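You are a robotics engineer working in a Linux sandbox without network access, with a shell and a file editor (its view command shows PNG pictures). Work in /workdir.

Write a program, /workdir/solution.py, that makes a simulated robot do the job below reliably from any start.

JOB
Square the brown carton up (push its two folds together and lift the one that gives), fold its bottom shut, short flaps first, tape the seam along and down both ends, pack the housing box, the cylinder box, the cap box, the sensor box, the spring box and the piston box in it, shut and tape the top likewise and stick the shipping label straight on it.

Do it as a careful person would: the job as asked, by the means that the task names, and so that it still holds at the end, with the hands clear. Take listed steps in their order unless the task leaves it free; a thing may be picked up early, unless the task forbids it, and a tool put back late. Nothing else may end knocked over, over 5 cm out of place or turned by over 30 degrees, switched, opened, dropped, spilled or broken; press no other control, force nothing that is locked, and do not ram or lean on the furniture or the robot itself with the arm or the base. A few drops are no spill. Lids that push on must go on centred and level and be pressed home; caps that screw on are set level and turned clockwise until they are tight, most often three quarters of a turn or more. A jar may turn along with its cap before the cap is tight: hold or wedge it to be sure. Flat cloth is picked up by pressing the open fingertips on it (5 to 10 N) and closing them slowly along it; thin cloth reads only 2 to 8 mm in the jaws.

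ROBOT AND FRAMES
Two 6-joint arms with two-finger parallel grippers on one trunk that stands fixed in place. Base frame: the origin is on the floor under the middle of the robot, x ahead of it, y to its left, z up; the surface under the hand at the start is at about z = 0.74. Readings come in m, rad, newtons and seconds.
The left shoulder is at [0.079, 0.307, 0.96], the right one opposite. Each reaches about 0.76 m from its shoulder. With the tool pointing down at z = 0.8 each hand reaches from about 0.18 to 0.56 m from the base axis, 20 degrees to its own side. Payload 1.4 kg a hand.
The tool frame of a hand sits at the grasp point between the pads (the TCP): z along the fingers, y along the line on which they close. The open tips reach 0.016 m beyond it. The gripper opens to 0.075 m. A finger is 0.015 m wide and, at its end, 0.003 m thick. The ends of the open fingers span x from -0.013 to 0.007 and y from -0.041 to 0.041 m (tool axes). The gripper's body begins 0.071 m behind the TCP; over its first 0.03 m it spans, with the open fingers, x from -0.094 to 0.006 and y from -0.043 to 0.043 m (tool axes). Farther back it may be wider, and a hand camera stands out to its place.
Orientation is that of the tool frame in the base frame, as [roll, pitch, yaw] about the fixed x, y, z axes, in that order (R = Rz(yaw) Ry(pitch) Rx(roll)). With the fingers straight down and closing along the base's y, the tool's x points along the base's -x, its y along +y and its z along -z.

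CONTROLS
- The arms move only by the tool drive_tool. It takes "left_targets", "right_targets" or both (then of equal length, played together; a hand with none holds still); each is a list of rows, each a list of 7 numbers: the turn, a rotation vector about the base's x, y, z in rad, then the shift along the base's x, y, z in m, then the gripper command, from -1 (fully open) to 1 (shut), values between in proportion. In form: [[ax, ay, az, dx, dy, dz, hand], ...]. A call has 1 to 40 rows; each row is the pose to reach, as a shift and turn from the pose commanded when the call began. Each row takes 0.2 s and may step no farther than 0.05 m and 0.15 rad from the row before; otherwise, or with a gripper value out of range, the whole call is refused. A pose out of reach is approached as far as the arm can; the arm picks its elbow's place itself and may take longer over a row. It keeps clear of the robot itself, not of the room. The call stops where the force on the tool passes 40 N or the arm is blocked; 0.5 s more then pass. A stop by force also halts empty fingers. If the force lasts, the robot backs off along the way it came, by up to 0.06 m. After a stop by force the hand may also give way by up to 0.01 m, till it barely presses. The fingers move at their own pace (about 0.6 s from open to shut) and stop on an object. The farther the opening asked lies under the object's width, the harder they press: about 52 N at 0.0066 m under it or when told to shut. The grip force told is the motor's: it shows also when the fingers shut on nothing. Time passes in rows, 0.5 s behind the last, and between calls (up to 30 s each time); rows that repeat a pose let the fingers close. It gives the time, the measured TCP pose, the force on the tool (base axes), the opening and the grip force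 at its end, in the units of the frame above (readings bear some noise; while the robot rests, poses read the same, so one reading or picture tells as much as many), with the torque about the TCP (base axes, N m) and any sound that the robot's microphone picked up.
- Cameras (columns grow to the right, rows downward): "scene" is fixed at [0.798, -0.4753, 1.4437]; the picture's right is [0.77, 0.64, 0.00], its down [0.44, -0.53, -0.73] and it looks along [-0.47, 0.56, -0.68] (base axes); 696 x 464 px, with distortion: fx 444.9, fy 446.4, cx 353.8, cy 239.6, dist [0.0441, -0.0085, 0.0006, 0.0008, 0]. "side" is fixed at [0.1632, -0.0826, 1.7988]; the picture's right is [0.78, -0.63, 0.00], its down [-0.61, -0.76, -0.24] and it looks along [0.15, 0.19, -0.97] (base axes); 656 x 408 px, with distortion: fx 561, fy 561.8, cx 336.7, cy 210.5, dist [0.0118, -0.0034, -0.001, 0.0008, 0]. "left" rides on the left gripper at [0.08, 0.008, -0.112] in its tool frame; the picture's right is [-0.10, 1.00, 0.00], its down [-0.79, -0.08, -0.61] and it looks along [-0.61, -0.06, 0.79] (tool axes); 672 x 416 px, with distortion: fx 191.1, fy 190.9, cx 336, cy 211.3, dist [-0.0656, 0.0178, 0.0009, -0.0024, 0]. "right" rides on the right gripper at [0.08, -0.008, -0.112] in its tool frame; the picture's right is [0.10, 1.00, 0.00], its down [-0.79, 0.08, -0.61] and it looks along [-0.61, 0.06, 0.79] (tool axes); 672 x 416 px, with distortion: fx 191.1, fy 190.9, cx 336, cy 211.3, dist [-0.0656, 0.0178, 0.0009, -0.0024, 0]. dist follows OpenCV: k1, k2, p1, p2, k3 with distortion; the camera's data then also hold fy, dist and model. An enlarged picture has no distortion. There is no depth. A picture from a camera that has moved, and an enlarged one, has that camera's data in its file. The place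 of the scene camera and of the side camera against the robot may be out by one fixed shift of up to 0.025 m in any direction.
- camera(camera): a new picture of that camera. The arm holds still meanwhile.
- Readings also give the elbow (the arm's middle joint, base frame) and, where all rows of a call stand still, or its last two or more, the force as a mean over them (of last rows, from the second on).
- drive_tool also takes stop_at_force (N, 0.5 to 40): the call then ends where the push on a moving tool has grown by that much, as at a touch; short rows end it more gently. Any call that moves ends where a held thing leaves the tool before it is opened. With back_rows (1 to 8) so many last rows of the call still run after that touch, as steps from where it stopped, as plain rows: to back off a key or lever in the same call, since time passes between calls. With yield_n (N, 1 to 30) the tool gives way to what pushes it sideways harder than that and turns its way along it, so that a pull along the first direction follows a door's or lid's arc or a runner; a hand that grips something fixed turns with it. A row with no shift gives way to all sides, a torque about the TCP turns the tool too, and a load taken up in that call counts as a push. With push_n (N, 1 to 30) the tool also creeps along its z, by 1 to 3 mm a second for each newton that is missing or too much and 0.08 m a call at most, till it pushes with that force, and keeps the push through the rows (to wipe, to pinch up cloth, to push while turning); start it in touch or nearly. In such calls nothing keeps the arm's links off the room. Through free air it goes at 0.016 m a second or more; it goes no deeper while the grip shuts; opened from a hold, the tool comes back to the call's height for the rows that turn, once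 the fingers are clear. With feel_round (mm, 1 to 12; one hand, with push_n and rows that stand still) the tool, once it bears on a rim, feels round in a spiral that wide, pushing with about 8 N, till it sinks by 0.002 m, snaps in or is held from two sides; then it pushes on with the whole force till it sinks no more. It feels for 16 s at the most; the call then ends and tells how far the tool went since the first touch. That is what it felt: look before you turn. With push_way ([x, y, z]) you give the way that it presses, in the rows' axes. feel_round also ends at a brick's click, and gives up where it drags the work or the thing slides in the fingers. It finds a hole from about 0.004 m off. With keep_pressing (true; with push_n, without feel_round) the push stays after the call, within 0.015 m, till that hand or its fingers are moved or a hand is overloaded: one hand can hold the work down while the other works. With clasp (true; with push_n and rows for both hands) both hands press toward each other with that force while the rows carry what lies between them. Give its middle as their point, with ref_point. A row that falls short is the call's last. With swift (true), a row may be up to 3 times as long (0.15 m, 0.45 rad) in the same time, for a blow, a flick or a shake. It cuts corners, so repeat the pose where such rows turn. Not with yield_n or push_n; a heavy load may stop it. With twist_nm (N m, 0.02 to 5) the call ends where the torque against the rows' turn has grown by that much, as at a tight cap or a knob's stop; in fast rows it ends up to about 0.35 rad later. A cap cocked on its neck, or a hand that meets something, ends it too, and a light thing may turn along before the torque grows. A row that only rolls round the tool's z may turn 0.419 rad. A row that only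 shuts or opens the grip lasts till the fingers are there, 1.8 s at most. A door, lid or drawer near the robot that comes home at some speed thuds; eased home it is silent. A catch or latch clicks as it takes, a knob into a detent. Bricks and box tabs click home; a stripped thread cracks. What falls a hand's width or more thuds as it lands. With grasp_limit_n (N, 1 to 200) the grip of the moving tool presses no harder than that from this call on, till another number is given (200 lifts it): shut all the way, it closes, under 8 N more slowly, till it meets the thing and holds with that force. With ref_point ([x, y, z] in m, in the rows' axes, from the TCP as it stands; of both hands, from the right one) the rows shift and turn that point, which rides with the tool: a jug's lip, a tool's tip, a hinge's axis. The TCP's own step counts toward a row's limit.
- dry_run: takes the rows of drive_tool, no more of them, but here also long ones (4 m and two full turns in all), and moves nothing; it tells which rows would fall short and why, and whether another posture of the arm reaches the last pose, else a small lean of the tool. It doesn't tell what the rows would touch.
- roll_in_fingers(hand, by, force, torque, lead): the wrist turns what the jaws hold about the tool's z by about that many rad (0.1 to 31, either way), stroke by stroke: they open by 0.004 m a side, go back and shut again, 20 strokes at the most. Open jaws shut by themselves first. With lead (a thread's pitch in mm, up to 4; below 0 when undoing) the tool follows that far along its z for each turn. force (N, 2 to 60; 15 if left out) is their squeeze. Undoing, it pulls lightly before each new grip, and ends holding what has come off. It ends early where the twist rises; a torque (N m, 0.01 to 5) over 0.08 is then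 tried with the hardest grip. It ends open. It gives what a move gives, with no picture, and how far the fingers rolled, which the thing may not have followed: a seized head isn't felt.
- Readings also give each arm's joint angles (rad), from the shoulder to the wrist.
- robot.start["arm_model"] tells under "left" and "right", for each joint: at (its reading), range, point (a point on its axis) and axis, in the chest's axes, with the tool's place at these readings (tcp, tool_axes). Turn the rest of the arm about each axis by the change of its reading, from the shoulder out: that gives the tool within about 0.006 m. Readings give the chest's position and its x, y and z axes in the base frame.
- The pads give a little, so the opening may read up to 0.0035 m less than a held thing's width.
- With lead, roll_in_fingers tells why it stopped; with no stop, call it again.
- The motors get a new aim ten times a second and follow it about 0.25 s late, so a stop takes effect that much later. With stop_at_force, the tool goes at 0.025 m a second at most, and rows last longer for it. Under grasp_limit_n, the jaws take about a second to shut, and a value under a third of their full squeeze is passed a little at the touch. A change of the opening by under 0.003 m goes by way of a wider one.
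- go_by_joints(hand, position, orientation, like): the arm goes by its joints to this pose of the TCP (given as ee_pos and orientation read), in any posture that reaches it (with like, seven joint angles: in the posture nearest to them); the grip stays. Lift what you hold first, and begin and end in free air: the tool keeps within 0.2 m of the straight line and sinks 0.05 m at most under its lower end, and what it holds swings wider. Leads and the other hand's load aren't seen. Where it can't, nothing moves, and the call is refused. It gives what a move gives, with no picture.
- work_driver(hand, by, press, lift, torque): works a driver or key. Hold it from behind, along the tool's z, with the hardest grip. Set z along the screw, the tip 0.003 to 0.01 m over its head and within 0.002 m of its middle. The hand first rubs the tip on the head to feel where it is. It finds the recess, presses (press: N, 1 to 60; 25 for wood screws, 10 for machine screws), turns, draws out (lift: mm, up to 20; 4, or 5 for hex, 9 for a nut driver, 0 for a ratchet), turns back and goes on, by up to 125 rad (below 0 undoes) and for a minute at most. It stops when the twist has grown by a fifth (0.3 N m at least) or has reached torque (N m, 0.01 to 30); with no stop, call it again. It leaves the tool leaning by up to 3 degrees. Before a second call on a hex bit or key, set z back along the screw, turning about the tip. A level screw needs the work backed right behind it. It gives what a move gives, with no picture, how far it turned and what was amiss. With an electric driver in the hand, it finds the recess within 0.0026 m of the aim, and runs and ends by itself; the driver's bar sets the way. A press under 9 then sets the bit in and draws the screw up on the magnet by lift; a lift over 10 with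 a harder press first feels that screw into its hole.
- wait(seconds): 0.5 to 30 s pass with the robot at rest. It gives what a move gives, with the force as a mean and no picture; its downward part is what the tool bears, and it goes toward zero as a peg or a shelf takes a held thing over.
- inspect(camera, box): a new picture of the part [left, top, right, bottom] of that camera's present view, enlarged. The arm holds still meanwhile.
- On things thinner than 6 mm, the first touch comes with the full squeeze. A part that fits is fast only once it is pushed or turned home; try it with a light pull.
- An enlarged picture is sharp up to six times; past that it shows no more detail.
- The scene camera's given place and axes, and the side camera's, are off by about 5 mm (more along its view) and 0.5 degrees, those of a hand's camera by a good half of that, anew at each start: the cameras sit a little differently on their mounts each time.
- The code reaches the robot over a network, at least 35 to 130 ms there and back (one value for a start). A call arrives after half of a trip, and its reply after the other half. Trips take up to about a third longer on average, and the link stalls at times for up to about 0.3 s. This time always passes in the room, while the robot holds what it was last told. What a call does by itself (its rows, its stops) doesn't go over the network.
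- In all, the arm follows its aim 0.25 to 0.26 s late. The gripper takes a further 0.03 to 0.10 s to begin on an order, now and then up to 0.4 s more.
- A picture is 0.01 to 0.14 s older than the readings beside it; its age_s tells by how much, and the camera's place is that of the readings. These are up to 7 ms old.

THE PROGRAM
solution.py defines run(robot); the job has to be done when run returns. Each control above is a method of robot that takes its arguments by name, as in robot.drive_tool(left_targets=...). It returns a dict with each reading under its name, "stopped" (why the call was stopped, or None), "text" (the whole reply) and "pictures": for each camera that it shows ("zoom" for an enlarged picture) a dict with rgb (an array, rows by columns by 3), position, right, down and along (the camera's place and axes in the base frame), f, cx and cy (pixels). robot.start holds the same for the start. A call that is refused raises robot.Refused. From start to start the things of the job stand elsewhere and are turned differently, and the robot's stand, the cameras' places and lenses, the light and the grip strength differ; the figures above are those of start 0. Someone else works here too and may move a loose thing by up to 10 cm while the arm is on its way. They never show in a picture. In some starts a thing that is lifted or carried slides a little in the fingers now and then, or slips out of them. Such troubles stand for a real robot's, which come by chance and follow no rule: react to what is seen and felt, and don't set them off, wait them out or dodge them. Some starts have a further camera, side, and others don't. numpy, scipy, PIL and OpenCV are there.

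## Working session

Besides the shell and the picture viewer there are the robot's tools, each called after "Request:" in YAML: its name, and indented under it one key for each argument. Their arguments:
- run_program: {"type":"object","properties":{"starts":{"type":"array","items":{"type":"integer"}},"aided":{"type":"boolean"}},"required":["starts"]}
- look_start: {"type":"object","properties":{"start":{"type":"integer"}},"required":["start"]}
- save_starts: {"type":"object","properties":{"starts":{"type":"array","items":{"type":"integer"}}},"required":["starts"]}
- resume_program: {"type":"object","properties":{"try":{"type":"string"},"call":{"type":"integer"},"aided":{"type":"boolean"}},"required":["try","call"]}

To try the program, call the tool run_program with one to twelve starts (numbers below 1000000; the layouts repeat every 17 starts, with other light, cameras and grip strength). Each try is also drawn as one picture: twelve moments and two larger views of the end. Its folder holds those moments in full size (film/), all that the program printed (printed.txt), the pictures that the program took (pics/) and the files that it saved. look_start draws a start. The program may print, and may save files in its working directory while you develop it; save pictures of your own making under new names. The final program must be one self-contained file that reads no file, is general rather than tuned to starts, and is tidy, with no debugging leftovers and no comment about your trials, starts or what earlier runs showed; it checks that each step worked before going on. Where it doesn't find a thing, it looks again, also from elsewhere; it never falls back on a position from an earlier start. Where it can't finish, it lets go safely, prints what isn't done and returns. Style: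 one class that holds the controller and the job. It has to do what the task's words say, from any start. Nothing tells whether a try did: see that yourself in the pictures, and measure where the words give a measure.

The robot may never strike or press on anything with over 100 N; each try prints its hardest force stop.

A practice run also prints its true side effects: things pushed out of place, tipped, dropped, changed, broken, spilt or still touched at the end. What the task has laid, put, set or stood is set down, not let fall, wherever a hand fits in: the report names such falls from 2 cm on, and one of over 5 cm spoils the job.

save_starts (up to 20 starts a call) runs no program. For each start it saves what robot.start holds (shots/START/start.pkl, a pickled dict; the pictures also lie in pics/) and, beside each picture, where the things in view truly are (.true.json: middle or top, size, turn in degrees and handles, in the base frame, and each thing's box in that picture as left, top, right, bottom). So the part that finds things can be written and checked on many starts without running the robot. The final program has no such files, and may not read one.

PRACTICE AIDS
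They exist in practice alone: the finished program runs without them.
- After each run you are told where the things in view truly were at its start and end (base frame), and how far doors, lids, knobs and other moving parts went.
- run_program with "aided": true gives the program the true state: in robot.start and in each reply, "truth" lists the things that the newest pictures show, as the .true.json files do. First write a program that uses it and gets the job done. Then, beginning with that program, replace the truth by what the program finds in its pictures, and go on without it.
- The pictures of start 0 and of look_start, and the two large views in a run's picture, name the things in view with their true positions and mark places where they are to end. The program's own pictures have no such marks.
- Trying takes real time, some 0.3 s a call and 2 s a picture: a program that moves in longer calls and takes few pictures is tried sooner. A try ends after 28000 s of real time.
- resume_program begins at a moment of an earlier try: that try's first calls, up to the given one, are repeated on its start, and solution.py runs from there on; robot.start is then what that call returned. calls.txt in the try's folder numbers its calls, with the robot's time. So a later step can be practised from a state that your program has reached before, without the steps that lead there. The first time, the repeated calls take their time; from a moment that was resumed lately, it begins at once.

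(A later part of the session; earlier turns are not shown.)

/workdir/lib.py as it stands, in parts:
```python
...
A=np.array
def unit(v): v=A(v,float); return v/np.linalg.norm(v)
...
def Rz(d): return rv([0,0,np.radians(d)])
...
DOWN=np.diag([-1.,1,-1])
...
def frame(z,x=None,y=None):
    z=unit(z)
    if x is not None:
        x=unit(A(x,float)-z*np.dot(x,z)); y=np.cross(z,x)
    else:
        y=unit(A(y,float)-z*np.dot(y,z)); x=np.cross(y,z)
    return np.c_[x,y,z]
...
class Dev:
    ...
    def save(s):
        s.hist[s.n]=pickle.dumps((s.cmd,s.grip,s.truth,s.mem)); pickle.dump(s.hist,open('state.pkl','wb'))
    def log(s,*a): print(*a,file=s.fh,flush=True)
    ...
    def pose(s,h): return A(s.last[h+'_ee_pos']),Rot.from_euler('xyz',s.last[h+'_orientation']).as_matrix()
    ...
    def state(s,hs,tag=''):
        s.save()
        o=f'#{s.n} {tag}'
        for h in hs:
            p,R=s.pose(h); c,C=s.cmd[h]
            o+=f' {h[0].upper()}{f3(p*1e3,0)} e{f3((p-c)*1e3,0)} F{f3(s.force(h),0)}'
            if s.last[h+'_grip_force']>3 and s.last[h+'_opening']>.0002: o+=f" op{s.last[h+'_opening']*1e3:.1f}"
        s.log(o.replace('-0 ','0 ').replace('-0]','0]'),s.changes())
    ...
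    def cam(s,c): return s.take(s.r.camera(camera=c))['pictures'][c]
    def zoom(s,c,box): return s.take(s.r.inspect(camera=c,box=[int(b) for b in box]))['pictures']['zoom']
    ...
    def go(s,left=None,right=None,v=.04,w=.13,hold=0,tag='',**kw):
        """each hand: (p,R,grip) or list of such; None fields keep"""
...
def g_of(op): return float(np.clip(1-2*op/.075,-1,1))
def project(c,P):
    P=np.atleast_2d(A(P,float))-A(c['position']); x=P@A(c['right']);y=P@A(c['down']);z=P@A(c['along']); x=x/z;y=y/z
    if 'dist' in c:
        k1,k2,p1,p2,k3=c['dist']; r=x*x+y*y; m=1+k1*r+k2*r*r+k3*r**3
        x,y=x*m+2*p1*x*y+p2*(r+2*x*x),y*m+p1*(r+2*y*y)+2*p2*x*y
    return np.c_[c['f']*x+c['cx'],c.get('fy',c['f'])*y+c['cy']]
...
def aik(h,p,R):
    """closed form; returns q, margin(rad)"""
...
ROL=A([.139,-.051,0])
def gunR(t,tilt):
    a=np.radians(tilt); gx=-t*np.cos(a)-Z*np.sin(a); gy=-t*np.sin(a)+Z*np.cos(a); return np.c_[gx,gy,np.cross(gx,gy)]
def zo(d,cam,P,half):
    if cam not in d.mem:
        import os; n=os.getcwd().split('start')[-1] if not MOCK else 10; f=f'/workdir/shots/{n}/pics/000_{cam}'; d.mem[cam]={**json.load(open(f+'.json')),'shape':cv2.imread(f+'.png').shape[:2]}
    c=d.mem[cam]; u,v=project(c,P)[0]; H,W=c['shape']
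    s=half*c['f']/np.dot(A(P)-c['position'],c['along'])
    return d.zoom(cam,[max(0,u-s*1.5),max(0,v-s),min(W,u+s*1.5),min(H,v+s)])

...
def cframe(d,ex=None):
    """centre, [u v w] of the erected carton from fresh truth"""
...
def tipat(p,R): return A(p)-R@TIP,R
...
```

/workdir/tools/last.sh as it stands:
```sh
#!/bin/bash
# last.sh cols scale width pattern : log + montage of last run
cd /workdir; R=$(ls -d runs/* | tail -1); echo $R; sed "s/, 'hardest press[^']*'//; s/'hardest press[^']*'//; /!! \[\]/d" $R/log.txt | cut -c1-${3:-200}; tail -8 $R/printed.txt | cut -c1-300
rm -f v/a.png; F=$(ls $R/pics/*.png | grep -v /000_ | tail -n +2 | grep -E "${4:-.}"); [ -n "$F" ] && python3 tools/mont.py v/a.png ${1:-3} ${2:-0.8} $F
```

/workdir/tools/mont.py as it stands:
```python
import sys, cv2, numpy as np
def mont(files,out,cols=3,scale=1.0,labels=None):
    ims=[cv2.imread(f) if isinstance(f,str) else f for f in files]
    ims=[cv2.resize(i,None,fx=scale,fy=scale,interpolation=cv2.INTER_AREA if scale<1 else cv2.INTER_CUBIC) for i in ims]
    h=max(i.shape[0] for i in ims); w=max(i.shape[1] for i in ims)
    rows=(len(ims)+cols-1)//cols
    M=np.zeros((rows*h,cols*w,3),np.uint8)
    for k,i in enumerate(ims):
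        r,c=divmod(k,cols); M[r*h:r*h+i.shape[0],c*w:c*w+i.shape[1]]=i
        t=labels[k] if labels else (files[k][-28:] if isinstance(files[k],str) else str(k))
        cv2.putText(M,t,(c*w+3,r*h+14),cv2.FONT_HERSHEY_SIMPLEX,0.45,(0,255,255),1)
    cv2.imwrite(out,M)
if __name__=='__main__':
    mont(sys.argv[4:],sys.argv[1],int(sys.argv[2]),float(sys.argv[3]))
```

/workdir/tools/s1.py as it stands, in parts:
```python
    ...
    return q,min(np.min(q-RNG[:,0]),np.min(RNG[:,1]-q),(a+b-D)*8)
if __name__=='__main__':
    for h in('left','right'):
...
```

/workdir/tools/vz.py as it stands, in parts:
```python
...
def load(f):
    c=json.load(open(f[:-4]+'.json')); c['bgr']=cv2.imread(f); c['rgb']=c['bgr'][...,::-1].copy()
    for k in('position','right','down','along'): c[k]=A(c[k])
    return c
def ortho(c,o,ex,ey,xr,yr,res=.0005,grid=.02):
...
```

```bash
cd /workdir && cat >> lib.py <<'EOF'
def hand_pts(op):
    S=[];N=[]
    for s in(1,-1):
        for x,z,r in((0,.009,.005),(-.003,-.012,.008),(-.026,-.006,.007),(-.05,-.025,.009),(-.005,-.04,.012),(-.04,-.05,.014),(-.08,-.052,.014)):
            S.append((x,s*(op/2+r*.8-.002),z,r)); N.append('finger')
        for x in(-.009,-.044,-.079): S.append((x,s*.026,-.086,.019)); N.append('body')
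    S+=[(-.044,0,-.125,.036),(-.044,0,-.166,.036),(.08,0,-.122,.02),(.045,0,-.122,.008),(.015,0,-.122,.008)]; N+=['j6','j5','cam','stalk','stalk']
    return A(S),N
def arm_pts(h,p,R,op):
    q,_=aik(h,p,R); sg=1 if h=='right' else -1; az=sg*q[0]; e=A([np.cos(az),np.sin(az),0])
    S,N=hand_pts(op); S=np.c_[S[:,:3]@R.T+p,S[:,3]]
    dr=lambda a:np.sin(a)*e+np.cos(a)*Z
    sh=A([.06,-.3*sg,.96])+.02*e; el=sh+.264*dr(q[1]); f0=el+.06*dr(q[1]+q[2]-np.pi/2); j4=f0+.245*dr(q[1]+q[2]); j5=j4+.074*dr(q[1]+q[2]+q[3])
    o=[(*(sh+(el-sh)*t),.035) for t in np.linspace(0,1,8)]+[(*(f0+(j4-f0)*t),.032) for t in np.linspace(0,1,8)]+[(*j5,.035)]
    return np.r_[S,A(o)],N+['upper']*8+['fore']*7+['j4','j5b']
EOF
python3 - <<'EOF'
import sys; sys.path.insert(0,'/workdir')
from lib import *; import glob,collections
o=pickle.load(open(glob.glob('runs/041*/dry.pkl')[0],'rb'))
def dist(a,pa,Ra,b,pb,Rb):
    S,N=arm_pts(a,pa,Ra,.075);T,M=arm_pts(b,pb,Rb,.075)
    D=np.linalg.norm(S[:,None,:3]-T[None,:,:3],axis=2)-S[:,None,3]-T[None,:,3]; i,j=np.unravel_index(D.argmin(),D.shape); return D[i,j],'-'.join(sorted((N[i],M[j])))
F=collections.defaultdict(list);OK=collections.defaultdict(list);B=[];BO=[]
for a,pa,Ra,b,P,Rb,t in o:
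    if t.startswith('every'):
        dd,n=min(dist(a,pa,Ra,b,p,Rb) for p in P[::3]); OK[n].append(round(dd*1e3))
        S,N=arm_pts(b,P[-1],Rb,.075); BO.append(S)
    m=re.match(b+r' hand would fall short: row (\d+).*?would meet the (other|robot)',t)
    if m and int(m[1])>1 and a+' hand' not in t:
        p=P[int(m[1])-2]
        if m[2]=='other': dd,n=dist(a,pa,Ra,b,p,Rb); F[n].append(round(dd*1e3))
        else: B.append(arm_pts(b,p,Rb,.075))
for k in sorted(set(F)|set(OK)):
    if k in F or min(OK[k])<25: print(k,'fail',sorted(F[k]),'ok',sorted(OK[k])[:3])
def body(S):
    d1=np.linalg.norm(np.maximum(np.abs(S[:,:3]-[.0,0,.88])-[.13,.4,.02],0),axis=1)-S[:,3]; d2=np.hypot(S[:,0]+.0,S[:,1])-S[:,3]; d3=np.linalg.norm(np.c_[S[:,0]-.06,np.abs(S[:,1])-.3,S[:,2]-.94],axis=1)-S[:,3]
    return [round(x[:25].min()*1e3) for x in(d1,d2,d3)]
print([body(S) for S,N in B]); print(np.sort(A([body(S) for S in BO]),0)[:6].T)
EOF
```

```text
body-body fail [] ok [-21, 234]
body-cam fail [49] ok [-16, 21, 73]
body-finger fail [-20, 1, 4, 6, 7, 11, 11, 19, 26, 27, 36, 60] ok [-21, -20, -17]
body-j5 fail [55] ok []
body-upper fail [30] ok [146, 241]
cam-cam fail [] ok [12, 30, 113]
cam-finger fail [26] ok [-20, -17, -4]
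cam-j5 fail [61] ok [123, 137]
cam-j6 fail [-28] ok [-33]
finger-finger fail [-10, -4, 27] ok [-20, -16, -13]
finger-j4 fail [17, 19, 20, 23] ok [167]
finger-j5 fail [12, 32, 45, 49, 61, 63] ok [29, 50, 63]
finger-upper fail [] ok [22, 32, 49]
j4-j4 fail [61] ok []
[[7, 121, 245], [97, 1, 225], [-2, -6, 221], [99, 48, 126], [-3, 129, 250], [6, 77, 136], [35, 197, 169], [14, 177, 103], [-13, 20, 113], [-14, 24, 241], [34, 166, 180], [33, 165, 252], [27, 188, 202], [22, 157, 192], [28, 7, 182], [-8, 28, 133], [36, 107, 237], [20, 171, 142], [94, 52, 195], [31, 165, 177], [13, 46, 226], [-2, 143, 204], [-1, 88, 214], [-14, 124, 69], [36, 166, 270], [11, 218, 140], [-6, 125, 147], [113, -8, 174], [71, -14, 231], [41, 46, 185], [15, 156, 104], [99, -5, 172]]
[[-12  -5  -5  -1   0   1]
 [-11   0   2   4  14  22]
 [ 73  89  94  99 103 110]]
```

```bash
cd /workdir
cat > tools/s2.py <<'EOF'
import sys; sys.path.insert(0,'/workdir')
from lib import *
import itertools
pg=A([-.045,-.0175,-.005])
_,N=arm_pts('left',A([.3,.3,.9]),DOWN,0); LINK=A([n in('j5','j5b','j4','fore','upper') for n in N])
def clear(S,T):
    D=np.linalg.norm(S[:,None,:3]-T[None,:,:3],axis=2)-S[:,None,3]-T[None,:,3]
    return (D-np.where(LINK[:,None]|LINK[None],.05,.01)).min()
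def body(S):
    S=S[[i for i,n in enumerate(N) if n not in('upper','fore')]]
    return min((np.linalg.norm(np.maximum(np.abs(S[:,:3]-[.0,0,.88])-[.13,.4,.02],0),axis=1)-S[:,3]).min()-.035,(np.hypot(S[:,0],S[:,1])-S[:,3]).min()-.055)
def gun(c,u,top,s,z,tilt,phi):
    G=gunR(-u,tilt); r=A([*c,top])+(.1135-s)*u+z*Z; o=r-G@ROL
    Rg=frame([np.sin(np.radians(phi)),0,-np.cos(np.radians(phi))],x=X)
    return o+G@pg,G@Rg,A([[*(o+G@A(x[:3])),x[3]] for x in((-.135,-.0175,0,.02),(-.09,-.0175,0,.02),(.035,.0095,0,.058),(.139,-.051,0,.03))])
if __name__=='__main__':
  for top in(.91,.838):
   for c in((.36,-.14),(.40,-.14),(.36,-.04),(.40,-.04),(.44,-.04),(.34,-.22)):
    o=''
    for psi in(-75,-60,-45,-30):
      u=Rz(psi)[:,0]; v=np.cross(Z,u); phi=20
      K=[gun(c,u,top,*k,phi) for k in((-.03,-.04,85),(0,.015,85),(.08,.012,75),(.16,.012,60),(.227,.012,40),(.245,-.045,38),(.26,-.03,90))]
      mr=min(aik('right',p,R)[1] for p,R,_ in K); SR=[arm_pts('right',p,R,.022)[0] for p,R,_ in K]; bd=min(map(body,SR)); best=(-1,)
      for uu,a,b,tw in itertools.product((-.06,0,.06),(-.3,0,.3,.6),(.3,.6,1,1.4),(-60,0,60)):
        R=frame(a*u-b*v-Z,x=-u)@Rz(tw); p=A([*c,top+.012])+uu*u+.055*v; m=aik('left',p,R)[1]
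        if m<.15: continue
        S=arm_pts('left',p,R,0)[0]
        if (S[2:,2]-S[2:,3]).min()<top-.003: continue
        cl=min(min(clear(S,T),(np.linalg.norm(S[:,None,:3]-k[2][None,:,:3],axis=2)-S[:,None,3]-k[2][None,:,3]).min()) for T,k in zip(SR[2:],K[2:]))
        best=max(best,(cl,uu,a,b,tw))
      o+=f' | {psi}: m{np.degrees(mr):.0f} b{bd*1e3:.0f} c{best[0]*1e3:.0f}{best[1:]}'.replace(', ',',')
    print(top,c,o)
EOF
python3 tools/s2.py
```

```text
0.91 (0.36, -0.14)  | -75: m13 b37 c-54(-0.06,0.6,0.3,60) | -60: m18 b-11 c-19(-0.06,0.6,0.3,0) | -45: m24 b-63 c22(0,0.6,1,0) | -30: m24 b-44 c22(0,0.3,1,0)
0.91 (0.4, -0.14)  | -75: m17 b60 c-63(-0.06,0.6,0.3,60) | -60: m23 b20 c-30(-0.06,0.6,0.3,0) | -45: m31 b-23 c14(-0.06,0.6,1,0) | -30: m21 b-4 c22(0,0.6,1,0)
0.91 (0.36, -0.04)  | -75: m-3 b37 c-91(-0.06,0.6,0.3,60) | -60: m18 b29 c-47(-0.06,0.6,0.3,60) | -45: m25 b-39 c-12(-0.06,0.6,0.6,0) | -30: m33 b-81 c22(0,0.3,1,0)
0.91 (0.4, -0.04)  | -75: m1 b60 c-93(-0.06,0.6,0.3,60) | -60: m22 b37 c-48(-0.06,0.6,0.3,60) | -45: m30 b-13 c-14(-0.06,0.6,0.6,0) | -30: m40 b-47 c22(0,0.3,1,0)
0.91 (0.44, -0.04)  | -75: m-0 b90 c-102(-0.06,0.6,0.3,60) | -60: m26 b59 c-53(-0.06,0.6,0.3,60) | -45: m36 b17 c-19(-0.06,0.6,0.3,0) | -30: m33 b-7 c22(0,0.6,1,0)
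0.91 (0.34, -0.22)  | -75: m13 b31 c-54(-0.06,0.6,0.3,60) | -60: m16 b-35 c0(-0.06,0.6,0.6,0) | -45: m18 b-18 c14(-0.06,0.6,1,0) | -30: m16 b4 c22(0,0.3,1,0)
0.838 (0.36, -0.14)  | -75: m13 b-15 c-42(-0.06,0.6,0.3,0) | -60: m18 b-43 c-3(-0.06,0.6,0.6,0) | -45: m23 b-63 c22(0,0.6,1,0) | -30: m13 b-44 c22(0,0.3,1,0)
0.838 (0.4, -0.14)  | -75: m17 b24 c-56(-0.06,0.6,0.3,60) | -60: m23 b-16 c-19(-0.06,0.6,0.3,0) | -45: m27 b-39 c22(0,0.6,1,0) | -30: m11 b-43 c22(0,0.3,1,0)
0.838 (0.36, -0.04)  | -75: m6 b-15 c-74(-0.06,0.6,0.3,60) | -60: m18 b-43 c-44(-0.06,0.6,0.3,60) | -45: m25 b-43 c-2(-0.06,0.6,0.6,0) | -30: m31 b-81 c22(0,0.3,1,0)
0.838 (0.4, -0.04)  | -75: m9 b24 c-70(-0.06,0.6,0.3,60) | -60: m22 b-16 c-37(-0.06,0.6,0.3,0) | -45: m30 b-39 c-0(-0.06,0.6,0.6,0) | -30: m33 b-47 c22(0,0.3,1,0)
0.838 (0.44, -0.04)  | -75: m8 b60 c-67(-0.06,0.6,0.3,60) | -60: m26 b23 c-37(-0.06,0.6,0.3,0) | -45: m36 b-3 c-2(-0.06,0.6,0.6,0) | -30: m33 b-16 c22(0,0.3,1,0)
0.838 (0.34, -0.22)  | -75: m13 b-33 c-38(-0.06,0.6,0.6,60) | -60: m16 b-43 c14(-0.06,0.6,1,0) | -45: m17 b-43 c22(0,0.6,1,0) | -30: m6 b-43 c22(0,0.3,1,0)
```

```bash
cd /workdir && python3 - <<'EOF'
import sys; sys.path.insert(0,'/workdir/tools')
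from s2 import *; import glob,collections
o=pickle.load(open(glob.glob('runs/041*/dry.pkl')[0],'rb'))
B=[];BO=[]
for a,pa,Ra,b,P,Rb,t in o:
    if t.startswith('every'): BO+=[arm_pts(b,P[-1],Rb,.075)[0],arm_pts(a,pa,Ra,.075)[0]]
    m=re.match(b+r' hand would fall short: row (\d+).*?would meet the (other|robot)',t)
    if m and int(m[1])>1 and a+' hand' not in t and m[2]=='robot': B.append(arm_pts(b,P[int(m[1])-2],Rb,.075)[0])
I=[i for i,n in enumerate(N) if n not in('upper','fore')]
def f(S):
    S=S[I]; d1=np.linalg.norm(np.maximum(np.abs(S[:,:3]-[.0,0,.88])-[.13,.4,.02],0),axis=1)-S[:,3]; d2=np.hypot(S[:,0],S[:,1])-S[:,3]
    return [(round(d.min()*1e3),N[I[d.argmin()]],f3(S[d.argmin(),:3]*1e3,0)) for d in(d1,d2)]
F=[f(S) for S in B]
print('beam',*[' '.join(map(str,x[0]))+';' for x in sorted(F) if x[0][0]<45]); print('pole',*[' '.join(map(str,x[1]))+';' for x in F if x[0][0]>=45])
G=[f(S) for S in BO]
for k in(0,1): print('ok',*[' '.join(map(str,x))+';' for x in sorted(g[k] for g in G)[:12]])
print(*[' '.join(map(str,x))+';' for x in sorted(g[1] for g in G if g[1][1][0]=='j')[:6]])
print(*[' '.join(map(str,x))+';' for x in sorted(g[0] for g in G if g[0][1][0]=='j')[:6]])
EOF
python3 tools/mont.py v/a.png 2 0.8 shots/1/pics/000_scene.png shots/14/pics/000_scene.png
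```

```text
beam -14 finger [61 167 899]; -14 finger [67 43 891]; -13 finger [131 -2 894]; -8 finger [90 84 889]; -6 body [132 143 913]; -3 cam [147 27 900]; -2 cam [148 68 882]; -2 finger [128 -10 906]; -1 cam [84 -69 919]; 6 finger [143 181 906]; 7 cam [157 41 878]; 11 j5 [177 -182 881]; 13 cam [61 25 933]; 14 cam [93 -182 934]; 15 cam [55 -176 935]; 16 j4 [166 -98 933]; 20 cam [158 -108 928]; 22 cam [172 42 878]; 27 finger [171 107 863]; 28 finger [92 13 933]; 31 finger [175 66 882]; 34 cam [184 147 906]; 35 finger [179 179 864]; 36 body [185 -10 903]; 36 finger [171 -15 854]; 41 finger [113 98 955];
pole 1 j6 [35 -12 1120]; 48 cam [36 -58 1056]; 52 j5 [27 84 1138]; -8 j5 [14 25 1133]; -14 cam [3 -5 1044]; -5 j5 [14 28 1147];
ok -20 cam [123 129 896]; -12 finger [132 160 877]; -5 finger [118 -127 899]; -5 finger [64 -27 893]; -1 j5 [150 -56 928]; 0 cam [148 -127 908]; 1 cam [85 112 921]; 1 finger [132 -14 908]; 2 finger [137 395 915]; 4 cam [154 326 906]; 6 j6 [144 -92 939]; 9 finger [146 -18 908];
ok -11 j5 [20 15 1082]; 0 body [14 -13 1040]; 2 finger [4 -15 973]; 4 j5 [37 -15 1090]; 14 j5 [50 -1 1102]; 22 body [40 9 1060]; 23 cam [22 -37 1133]; 27 finger [39 -1 1035]; 35 j5 [69 -16 1007]; 50 finger [61 -19 1040]; 51 cam [62 34 1013]; 52 body [44 -56 969];
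-11 j5 [20 15 1082]; 4 j5 [37 -15 1090]; 14 j5 [50 -1 1102]; 35 j5 [69 -16 1007]; 54 j4 [83 -24 1173]; 55 j4 [87 -1 1153];
-1 j5 [150 -56 928]; 6 j6 [144 -92 939]; 23 j5 [189 150 902]; 30 j4 [189 147 916]; 38 j5 [195 179 936]; 40 j5 [206 -351 873];
```

View /workdir/v/a.png

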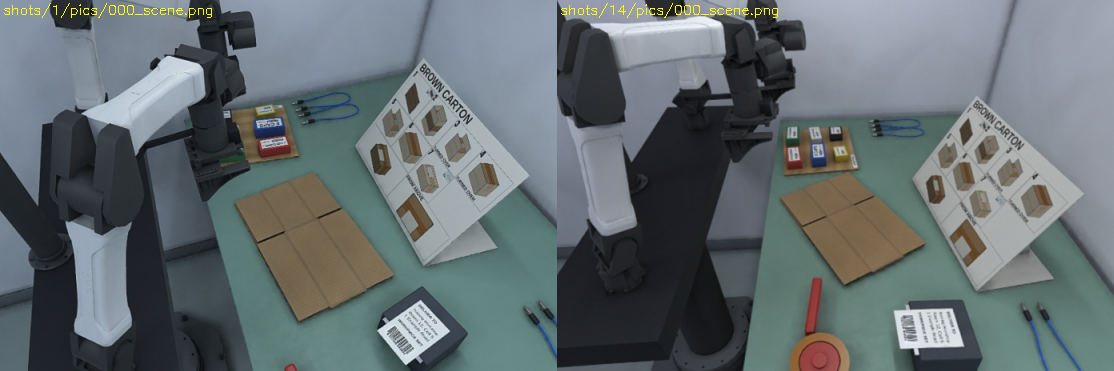

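```bash
cd /workdir && python3 - <<'EOF'
s=open('tools/s2.py').read()
s=s.replace(".min()-.035,",".min()-.012,").replace(".min()-.055)",".min()-.005)")
s=s.replace("for top in(.91,.838):","for top,phi in((.91,20),(.838,20),(.838,32)):").replace("; phi=20","").replace("(-75,-60,-45,-30)","(-50,-40,-30,-15)").replace("(.40,-.14),","(.41,-.14),").replace("(.36,-.04),","").replace("(.44,-.04),","(.44,-.04),(.40,.04),").replace("(.36,-.14),","")
s=s.replace("{best[1:]}","")
open('tools/s2.py','w').write(s)
EOF
python3 tools/s2.py
```

```text
0.91 (0.41, -0.14)  | -50: m30 b55 c7 | -40: m32 b33 c14 | -30: m21 b53 c22 | -15: m9 b55 c22
0.91 (0.4, -0.04)  | -50: m27 b54 c-31 | -40: m33 b21 c6 | -30: m40 b3 c22 | -15: m21 b22 c22
0.91 (0.44, -0.04)  | -50: m32 b70 c-33 | -40: m39 b53 c0 | -30: m33 b43 c22 | -15: m11 b62 c22
0.91 (0.4, 0.04)  | -50: m27 b54 c-58 | -40: m34 b52 c-44 | -30: m41 b13 c1 | -15: m21 b2 c22
0.91 (0.34, -0.22)  | -50: m17 b15 c14 | -40: m18 b24 c22 | -30: m16 b52 c22 | -15: m-13 b52 c22
0.838 (0.41, -0.14)  | -50: m30 b-2 c14 | -40: m24 b-12 c22 | -30: m10 b-14 c22 | -15: m-6 b-6 c22
0.838 (0.4, -0.04)  | -50: m27 b-11 c-19 | -40: m33 b-18 c14 | -30: m33 b-20 c22 | -15: m11 b-14 c22
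0.838 (0.44, -0.04)  | -50: m32 b27 c-19 | -40: m39 b16 c11 | -30: m33 b7 c22 | -15: m11 b5 c22
0.838 (0.4, 0.04)  | -50: m27 b-11 c-52 | -40: m34 b-18 c-40 | -30: m41 b-20 c0 | -15: m29 b-14 c22
0.838 (0.34, -0.22)  | -50: m17 b-20 c14 | -40: m14 b-20 c22 | -30: m6 b-20 c22 | -15: m2 b-20 c22
0.838 (0.41, -0.14)  | -50: m25 b0 c1 | -40: m29 b-1 c22 | -30: m23 b-1 c22 | -15: m4 b-1 c22
0.838 (0.4, -0.04)  | -50: m23 b-1 c-29 | -40: m28 b-1 c1 | -30: m33 b-1 c22 | -15: m22 b-1 c22
0.838 (0.44, -0.04)  | -50: m27 b18 c-27 | -40: m32 b8 c0 | -30: m34 b5 c22 | -15: m13 b10 c22
0.838 (0.4, 0.04)  | -50: m14 b-1 c-69 | -40: m28 b-1 c-59 | -30: m34 b-1 c-18 | -15: m21 b-4 c22
0.838 (0.34, -0.22)  | -50: m18 b-8 c14 | -40: m18 b-1 c22 | -30: m18 b-1 c22 | -15: m11 b-1 c22
```

```bash
cd /workdir
cat > solution.py <<'EOF'
import sys; sys.path.insert(0,'/workdir')
from lib import *
def run(robot):
    d=Dev(robot,(37,172)); d.go(right=(A([.2,-.2,.98]),DOWN)); d.cam('scene')
    for k,t in d.truth.items():
        if 'label' in k or 'card' in k: d.log(t)
    L=A(d.truth['shipping label']['centre'])
    zo(d,'scene',L-.01*Z,.08); zo(d,'side',L,.08); zo(d,'side',A([.6,0,.83]),.1)
    R=frame([.9,0,-.45],x=Y); d.go(right=[(A([.3,-.37,.93]),R,-1),(A([.36,-.41,.83]),R)]); c=d.cam('right'); uv=project(c,L)[0]; d.zoom('right',[uv[0]-120,max(0,uv[1]-80),uv[0]+120,max(0,uv[1]-80)+160])
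    d.save()
EOF
python3 tools/mock.py 37 172
```

```text
mock done
```

Request:
resume_program:
  try: "037_start10"
  call: 172
  aided: true

```text
start 10: the program ran to its end; ended at 333 s after 8 calls; force stops 0; side effects: pk gun is still touched; picture: runs/042_start10/film.png
truly, at the start (base frame, m): brown carton middle [0.342, 0.166, 0.742], turned -91.0 degrees; housing box middle [0.381, 0.54, 0.763], turned -89.0 degrees; brown carton inside top [0.303, 0.167, 0.818], turned -91.0 degrees; cylinder box middle [0.379, 0.41, 0.765], turned -94.0 degrees; cap box middle [0.301, 0.542, 0.766], turned -92.0 degrees; sensor box middle [0.299, 0.412, 0.761], turned -88.0 degrees; spring box middle [0.228, 0.543, 0.762], turned -87.0 degrees; piston box middle [0.226, 0.413, 0.763], turned -93.0 degrees; shipping label middle [0.48, -0.303, 0.815], turned -110.0 degrees; brown carton back bottom flap middle [0.255, 0.018, 0.751], turned to 0.0 degrees (shut 90.0, open 0.0); brown carton back wall middle [0.339, 0.016, 0.751], turned to 178.0 degrees (shut 90.0, open 0.0); brown carton front bottom flap middle [0.259, 0.168, 0.742], turned to 0.1 degrees (shut 90.0, open 0.0); brown carton back top flap middle [0.423, 0.014, 0.751], turned to 0.0 degrees (shut 90.0, open 0.0); brown carton left bottom flap middle [0.263, 0.203, 0.748], turned to 0.0 degrees (shut 90.0, open 0.0); brown carton left wall middle [0.343, 0.201, 0.748], turned to 2.0 degrees (shut 90.0, open 0.0); brown carton front top flap middle [0.426, 0.164, 0.742], turned to 0.1 degrees (shut 90.0, open 0.0)
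truly, at the end (base frame, m): brown carton middle [0.345, -0.137, 0.861], turned -68.0 degrees; housing box middle [0.381, 0.541, 0.763], turned -89.0 degrees; brown carton inside top [0.416, -0.108, 0.901], turned -68.0 degrees; cylinder box middle [0.379, 0.415, 0.765], turned -93.0 degrees; cap box middle [0.301, 0.542, 0.766], turned -92.0 degrees; sensor box middle [0.299, 0.412, 0.761], turned -88.0 degrees; spring box middle [0.228, 0.544, 0.762], turned -87.0 degrees; piston box middle [0.226, 0.414, 0.763], turned -93.0 degrees; shipping label middle [0.48, -0.303, 0.815], turned -110.0 degrees; red tape gun middle [0.298, -0.349, 0.769], turned -76.0 degrees; hose plug middle [0.498, -0.422, 0.746], turned -90.0 degrees; hose plug middle [0.498, -0.458, 0.746], turned 90.0 degrees; hose plug middle [0.498, -0.487, 0.746], turned -90.0 degrees; label feeder middle [0.504, -0.312, 0.777], turned -110.0 degrees; hose plug middle [0.498, -0.523, 0.746], turned 90.0 degrees; brown carton right wall middle [0.459, -0.213, 0.861], turned to 88.4 degrees (shut 90.0, open 0.0)
truly, parts that move: brown carton back bottom flap turns from 90 (shut) to 0 (open) degrees: 0 at the start, 0 to 90.1 on the way, 90.1 at the end; brown carton back wall turns from 90 (shut) to 0 (open) degrees: 178 at the start, 91.6 to 178 on the way, 91.6 at the end; brown carton front bottom flap turns from 90 (shut) to 0 (open) degrees: 0.1 at the start, 0.1 to 90.5 on the way, 90.5 at the end; brown carton back top flap turns from 90 (shut) to 0 (open) degrees: 0 at the start, 0 to 0 on the way, 0 at the end; brown carton left bottom flap turns from 90 (shut) to 0 (open) degrees: 0 at the start, 0 to 94.6 on the way, 94.6 at the end; brown carton left wall turns from 90 (shut) to 0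 (open) degrees: 2 at the start, 2 to 88.4 on the way, 88.4 at the end; brown carton front top flap turns from 90 (shut) to 0 (open) degrees: 0.1 at the start, -0.5 to 0.1 on the way, -0.5 at the end; brown carton left top flap turns from 90 (shut) to 0 (open) degrees: 1.3 at the start, 1.3 to 1.3 on the way, 1.3 at the end
```

```bash
cd /workdir && tools/last.sh 2 0.8 260 zoom
```

```text
runs/042_start10
#173  R[202 -200 981] e[2 0 1] F[2 0 1] kbf=90.1 lbf=94.6
{'name': 'shipping label', 'centre': [0.48, -0.303, 0.815], 'size': [0.076, 0.114, 0.0], 'yaw': -110.0, 'tilt': 0, 'foot_top_z': [0.814, 0.816]}
{'name': 'label feeder', 'centre': [0.504, -0.312, 0.777], 'size': [0.12, 0.118, 0.075], 'yaw': -110.0, 'tilt': 0, 'foot_top_z': [0.74, 0.815]}
#178  R[356 -409 832] e[-4 1 2] F[-2 0 3] gun[298 -349 769]y-76t0
```

View /workdir/v/a.png

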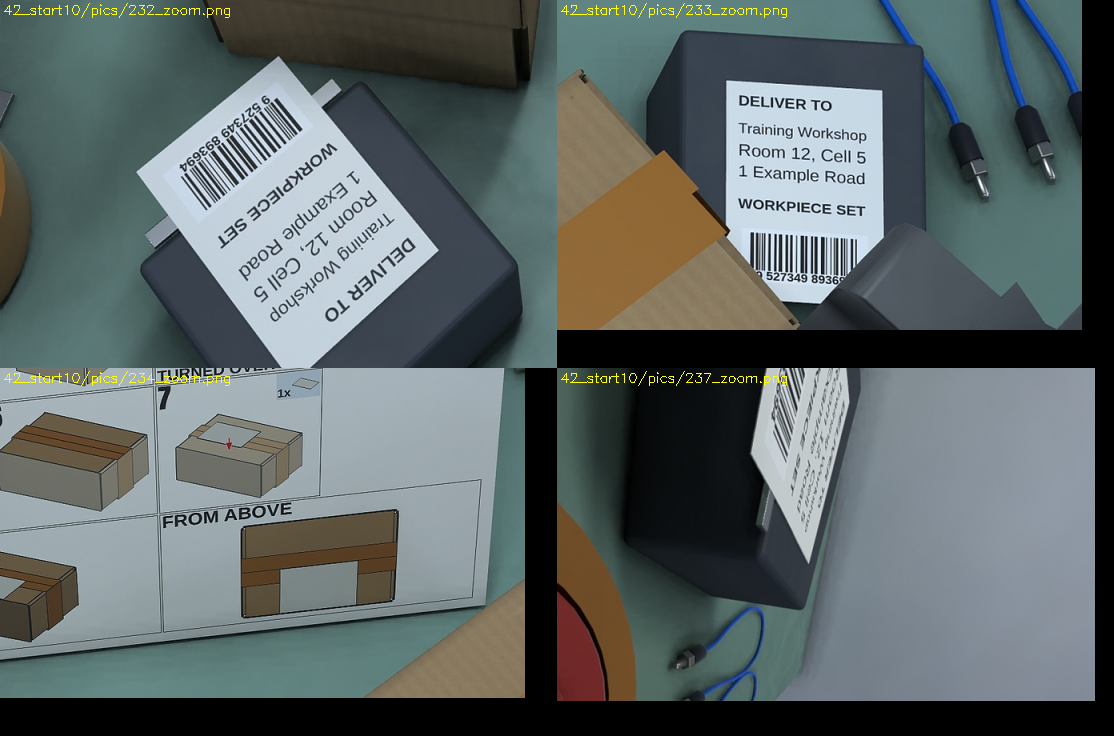

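```bash
cd /workdir
cat > solution.py <<'EOF'
import sys; sys.path.insert(0,'/workdir')
from lib import *
def run(robot):
    d=Dev(robot,(37,172)); d.cam('scene')
    t=d.truth['shipping label']; L=A(t['centre']); a=Rz(t['yaw']+90)[:,0]; b=np.cross(Z,a)
    R=frame(.866*a-.5*Z,x=-b); p,_=tipat(L-.043*a-.002*Z,R)
    d.go(right=[(p-.04*a+.07*Z,R,g_of(.025)),(p-.035*a+.008*Z,)],v=.03); d.go(right=(p+.004*Z,),v=.005,hold=2); zo(d,'scene',L,.08)
    d.go(right=(p,R,1),hold=4); zo(d,'scene',L,.08)
    d.go(right=(p+.02*Z-.01*a,),v=.005,hold=1); zo(d,'scene',L,.08)
    d.go(right=(p+.08*Z-.03*a,),v=.01,hold=1); zo(d,'scene',L+.05*Z,.1)
    d.go(right=(p+.2*Z-.08*a,),v=.02,hold=1); zo(d,'scene',L+.17*Z-.08*a,.1); d.cam('right'); d.log(d.truth['shipping label'])
    d.save()
EOF
python3 tools/mock.py 37 172
```

```text
mock done
```

Request:
resume_program:
  try: "037_start10"
  call: 172
  aided: true

```text
start 10: the program ran to its end; ended at 338 s after 13 calls; force stops 0; side effects: none; picture: runs/043_start10/film.png
truly, at the start (base frame, m): brown carton middle [0.342, 0.166, 0.742], turned -91.0 degrees; housing box middle [0.381, 0.54, 0.763], turned -89.0 degrees; brown carton inside top [0.303, 0.167, 0.818], turned -91.0 degrees; cylinder box middle [0.379, 0.41, 0.765], turned -94.0 degrees; cap box middle [0.301, 0.542, 0.766], turned -92.0 degrees; sensor box middle [0.299, 0.412, 0.761], turned -88.0 degrees; spring box middle [0.228, 0.543, 0.762], turned -87.0 degrees; piston box middle [0.226, 0.413, 0.763], turned -93.0 degrees; shipping label middle [0.48, -0.303, 0.815], turned -110.0 degrees; brown carton back bottom flap middle [0.255, 0.018, 0.751], turned to 0.0 degrees (shut 90.0, open 0.0); brown carton back wall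 middle [0.339, 0.016, 0.751], turned to 178.0 degrees (shut 90.0, open 0.0); brown carton front bottom flap middle [0.259, 0.168, 0.742], turned to 0.1 degrees (shut 90.0, open 0.0); brown carton back top flap middle [0.423, 0.014, 0.751], turned to 0.0 degrees (shut 90.0, open 0.0); brown carton left bottom flap middle [0.263, 0.203, 0.748], turned to 0.0 degrees (shut 90.0, open 0.0); brown carton left wall middle [0.343, 0.201, 0.748], turned to 2.0 degrees (shut 90.0, open 0.0); brown carton front top flap middle [0.426, 0.164, 0.742], turned to 0.1 degrees (shut 90.0, open 0.0)
truly, at the end (base frame, m): brown carton middle [0.408, -0.136, 0.861], turned -67.0 degrees; housing box middle [0.381, 0.541, 0.763], turned -89.0 degrees; brown carton inside top [0.479, -0.106, 0.901], turned -67.0 degrees; cylinder box middle [0.379, 0.415, 0.765], turned -93.0 degrees; cap box middle [0.301, 0.542, 0.766], turned -92.0 degrees; sensor box middle [0.299, 0.412, 0.761], turned -88.0 degrees; spring box middle [0.228, 0.544, 0.762], turned -87.0 degrees; piston box middle [0.226, 0.414, 0.763], turned -93.0 degrees; shipping label middle [0.48, -0.303, 0.815], turned -110.0 degrees; brown carton front bottom flap middle [0.443, -0.121, 0.907], turned to 90.5 degrees (shut 90.0, open 0.0); brown carton right bottom flap middle [0.509, -0.175, 0.902], turned to 91.7 degrees (shut 90.0, open 0.0); brown carton right wall middle [0.523, -0.21, 0.861], turned to 88.4 degrees (shut 90.0, open 0.0); brown carton back bottom flap middle [0.516, -0.094, 0.907], turned to 90.0 degrees (shut 90.0, open 0.0); brown carton left bottom flap middle [0.45, -0.04, 0.901], turned to 93.8 degrees (shut 90.0, open 0.0); brown carton front top flap middle [0.408, -0.136, 0.778], turned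 to -0.2 degrees (shut 90.0, open 0.0); red tape gun middle [0.297, -0.349, 0.769], turned -76.0 degrees
truly, parts that move: brown carton back bottom flap turns from 90 (shut) to 0 (open) degrees: 0 at the start, 0 to 90.1 on the way, 90 at the end; brown carton back wall turns from 90 (shut) to 0 (open) degrees: 178 at the start, 91.6 to 178 on the way, 91.6 at the end; brown carton front bottom flap turns from 90 (shut) to 0 (open) degrees: 0.1 at the start, 0.1 to 90.5 on the way, 90.5 at the end; brown carton back top flap turns from 90 (shut) to 0 (open) degrees: 0 at the start, 0 to 0 on the way, 0 at the end; brown carton left bottom flap turns from 90 (shut) to 0 (open) degrees: 0 at the start, 0 to 94.6 on the way, 93.8 at the end; brown carton left wall turns from 90 (shut) to 0 (open) degrees: 2 at the start, 2 to 88.4 on the way, 88.4 at the end; brown carton front top flap turns from 90 (shut) to 0 (open) degrees: 0.1 at the start, -5.5 to 0.1 on the way, -0.2 at the end; brown carton left top flap turns from 90 (shut) to 0 (open) degrees: 1.3 at the start, 1.3 to 1.3 on the way, 1.3 at the end
```

```bash
cd /workdir && tools/last.sh 3 0.55 260
```

```text
runs/043_start10
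#174  R[407 -263 852] e[14 8 23] F[-4 -3 10] carton[373 -127 861]y-66t90 ftf=-5.5
#175  R[443 -273 851] e[16 10 26] F[-4 2 6] carton[407 -137 861]y-66t90 ftf=-4.6 rbf=91.8
#177  R[448 -274 859] e[21 9 38] F[-4 -1 8] carton[413 -134 861]y-67t90 ftf=-3.8 rbf=91.7
#179  R[415 -282 840] e[-2 -2 -1] F[2 0 -4] carton[408 -136 861]y-67t90 ftf=0
#181  R[398 -274 900] e[-1 0 -1] F[0 0 -1] 
#183  R[351 -257 1019] e[0 -1 -2] F[1 -1 -2] kbf=90 lbf=93.8
{'name': 'shipping label', 'centre': [0.48, -0.303, 0.815], 'size': [0.076, 0.114, 0.0], 'yaw': -110.0, 'tilt': 0, 'foot_top_z': [0.814, 0.816]}
```

View /workdir/v/a.png

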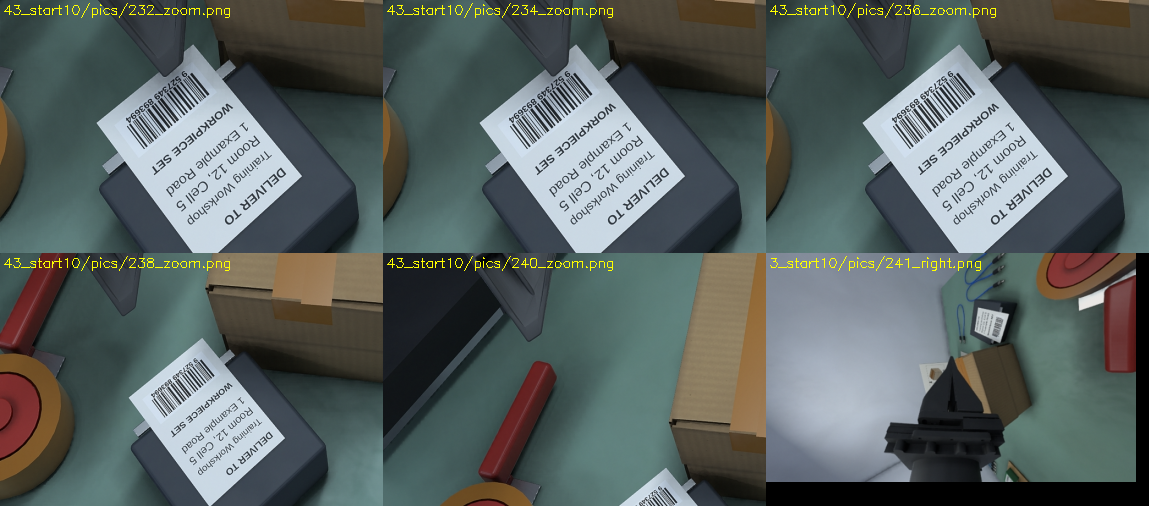

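```bash
cd /workdir && cat > solution.py <<'EOF'
import sys; sys.path.insert(0,'/workdir')
from lib import *
def run(robot):
    d=Dev(robot,(37,172)); d.cam('scene')
    c,C=cframe(d,([.416,-.108,.861],Rz(-68))); u=unit(C[:,0]*[1,1,0]); v=np.cross(Z,u)
    R=frame(-.64*u-.76*Z+.45*v,x=-v); m=c+.15*u-.04*Z
    d.go(left=(A([.25,.38,.96]),DOWN),right=[(m+.12*Z,R,1),(m,)]); d.go(right=(m-.17*u,),v=.015); d.go(right=(m-.12*u+.12*Z,))
    cp=A(d.mem['scene']['position']); p=A([.36,-.25,.93]); e=unit(cp-p)
    R=frame(np.cross(e,np.cross(e,Z)),x=-e)
    d.go(right=(p,R,1),hold=2); zo(d,'scene',p-.06*R[:,2],.11); d.mem['a']=d.pose('right')
    d.go(right=(p,R,-1),hold=4); zo(d,'scene',p-.06*R[:,2],.11); d.mem['b']=d.pose('right')
    d.go(right=(p,R@Rz(-90),1),hold=4); zo(d,'scene',p-.06*R[:,2],.11); d.mem['c']=d.pose('right')
    t=d.truth['shipping label']; L=A(t['centre']); a=Rz(t['yaw']+90)[:,0]; b=np.cross(Z,a)
    R=frame(.82*a-.57*Z,x=-b); p,_=tipat(L-.043*a-.002*Z,R)
    d.go(right=[(p-.04*a+.07*Z,R,g_of(.02)),(p-.025*a+.012*Z,)],v=.03); d.go(right=(p+.002*Z,),v=.005,hold=2); zo(d,'scene',L,.08)
    d.go(right=(p,R,1),hold=4); zo(d,'scene',L,.08)
    d.go(right=(p+.02*Z-.01*a,),v=.005,hold=1); zo(d,'scene',L,.08)
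    d.go(right=(p+.08*Z-.03*a,),v=.01,hold=1); zo(d,'scene',L+.05*Z,.1)
    d.go(right=(p+.2*Z-.08*a,),v=.02,hold=1); zo(d,'scene',L+.17*Z-.08*a,.1); d.cam('right'); d.log(d.truth['shipping label'])
    d.save()
EOF
python3 tools/mock.py 37 172
```

```text
mock done
```

Request:
resume_program:
  try: "037_start10"
  call: 172
  aided: true

```text
start 10: the program ran to its end; ended at 354 s after 22 calls; force stops 0; side effects: pk label is still touched; picture: runs/044_start10/film.png
truly, at the start (base frame, m): brown carton middle [0.342, 0.166, 0.742], turned -91.0 degrees; housing box middle [0.381, 0.54, 0.763], turned -89.0 degrees; brown carton inside top [0.303, 0.167, 0.818], turned -91.0 degrees; cylinder box middle [0.379, 0.41, 0.765], turned -94.0 degrees; cap box middle [0.301, 0.542, 0.766], turned -92.0 degrees; sensor box middle [0.299, 0.412, 0.761], turned -88.0 degrees; spring box middle [0.228, 0.543, 0.762], turned -87.0 degrees; piston box middle [0.226, 0.413, 0.763], turned -93.0 degrees; shipping label middle [0.48, -0.303, 0.815], turned -110.0 degrees; brown carton back bottom flap middle [0.255, 0.018, 0.751], turned to 0.0 degrees (shut 90.0, open 0.0); brown carton back wall middle [0.339, 0.016, 0.751], turned to 178.0 degrees (shut 90.0, open 0.0); brown carton front bottom flap middle [0.259, 0.168, 0.742], turned to 0.1 degrees (shut 90.0, open 0.0); brown carton back top flap middle [0.423, 0.014, 0.751], turned to 0.0 degrees (shut 90.0, open 0.0); brown carton left bottom flap middle [0.263, 0.203, 0.748], turned to 0.0 degrees (shut 90.0, open 0.0); brown carton left wall middle [0.343, 0.201, 0.748], turned to 2.0 degrees (shut 90.0, open 0.0); brown carton front top flap middle [0.426, 0.164, 0.742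], turned to 0.1 degrees (shut 90.0, open 0.0)
truly, at the end (base frame, m): brown carton middle [0.295, 0.002, 0.861], turned -69.0 degrees; housing box middle [0.381, 0.541, 0.763], turned -89.0 degrees; brown carton inside top [0.366, 0.03, 0.901], turned -69.0 degrees; cylinder box middle [0.379, 0.415, 0.765], turned -93.0 degrees; cap box middle [0.301, 0.542, 0.766], turned -92.0 degrees; sensor box middle [0.299, 0.412, 0.761], turned -88.0 degrees; spring box middle [0.228, 0.544, 0.762], turned -87.0 degrees; piston box middle [0.226, 0.414, 0.763], turned -93.0 degrees; shipping label middle [0.392, -0.27, 0.981], turned -111.0 degrees; order board middle [0.295, 0.474, 0.744], turned -91.0 degrees; brown carton right wall middle [0.408, -0.076, 0.861], turned to 88.4 degrees (shut 90.0, open 0.0); brown carton right bottom flap middle [0.395, -0.04, 0.902], turned to 91.9 degrees (shut 90.0, open 0.0); brown carton left wall middle [0.327, 0.132, 0.861], turned to 88.4 degrees (shut 90.0, open 0.0); red tape gun middle [0.297, -0.349, 0.769], turned -76.0 degrees; brown carton front bottom flap middle [0.33, 0.016, 0.907], turned to 90.5 degrees (shut 90.0, open 0.0); brown carton left bottom flap middle [0.339, 0.097, 0.9], turned to 94.2 degrees (shut 90.0, open 0.0)
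truly, parts that move: brown carton back bottom flap turns from 90 (shut) to 0 (open) degrees: 0 at the start, 0 to 90.1 on the way, 90.1 at the end; brown carton back wall turns from 90 (shut) to 0 (open) degrees: 178 at the start, 91.6 to 178 on the way, 91.6 at the end; brown carton front bottom flap turns from 90 (shut) to 0 (open) degrees: 0.1 at the start, 0.1 to 90.5 on the way, 90.5 at the end; brown carton back top flap turns from 90 (shut) to 0 (open) degrees: 0 at the start, 0 to 0.9 on the way, 0.9 at the end; brown carton left bottom flap turns from 90 (shut) to 0 (open) degrees: 0 at the start, 0 to 94.6 on the way, 94.2 at the end; brown carton left wall turns from 90 (shut) to 0 (open) degrees: 2 at the start, 2 to 88.4 on the way, 88.4 at the end; brown carton front top flap turns from 90 (shut) to 0 (open) degrees: 0.1 at the start, -0.5 to 0.1 on the way, -0.5 at the end; brown carton left top flap turns from 90 (shut) to 0 (open) degrees: 1.3 at the start, 1.3 to 1.3 on the way, 1.3 at the end
```

```bash
cd /workdir && tools/last.sh 3 0.55 160; python3 - <<'EOF'
import sys; sys.path.insert(0,'/workdir/tools')
from vz import *; import glob
R_=sorted(glob.glob('runs/*'))[-1]; S=pickle.load(open(R_+'/state.pkl','rb')); mem=pickle.loads(S[max(S)])[3]; F=sorted(glob.glob(R_+'/pics/*zoom.png')); ims=[]
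for f,k in zip(F,'abc'):
    p,R=mem[k]; ims.append(ortho(load(f),p-(.04*R[:,0] if k!='c' else 0),R[:,1 if k!='c' else 0],-R[:,2],(-.11,.11),(-.03,.17),.0005))
ims+=[cv2.resize(cv2.imread(f),(440,293)) for f in F[3:]]
mont(ims,'v/a.png',3,1.)
EOF
```

```text
runs/044_start10
  cframe 7 [417 -109 861] u [0.37 -0.93 0.00] w [-0.00 -0.00 -1.00]
#174  L[250 380 961] e[1 0 1] F[0 0 0] R[471 -247 825] e[-2 1 4] F[0 1 2] kbf=90.1 kw=91.6
#175  R[408 -91 820] e[-1 -1 -2] F[5 0 -2] carton[295 2 861]y-69t90 ktf=0.9 rbf=91.9
#176  R[425 -135 936] e[-3 2 -5] F[-1 1 -3] 
#177  R[361 -250 932] e[1 0 2] F[1 0 0] 
#179  R[361 -250 932] e[1 0 2] F[1 0 0] 
#181  R[361 -249 932] e[1 1 2] F[0 0 0] 
#183  R[403 -275 836] e[-1 0 2] F[0 1 2] 
#184  R[426 -284 825] e[-2 0 0] F[-1 0 0] 
#186  R[430 -284 833] e[3 0 11] F[-4 1 5] op0.4 label[483 -305 825]y-111t2
#188  R[418 -283 843] e[0 -3 1] F[1 -1 0] op0.3 label[470 -305 830]y-112t10
#190  R[398 -274 900] e[-1 -1 -2] F[0 0 -1] op0.3 label[439 -289 861]y-111t46
#192  R[351 -258 1021] e[-1 -1 -2] F[0 -2 -4] op0.3 lbf=94.2 label[392 -270 981]y-111t46
{'name': 'shipping label', 'centre': [0.392, -0.27, 0.981], 'size': [0.076, 0.114, 0.0], 'yaw': -111.0, 'tilt': 46, 'foot_top_z': [0.94, 1.022]}
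```

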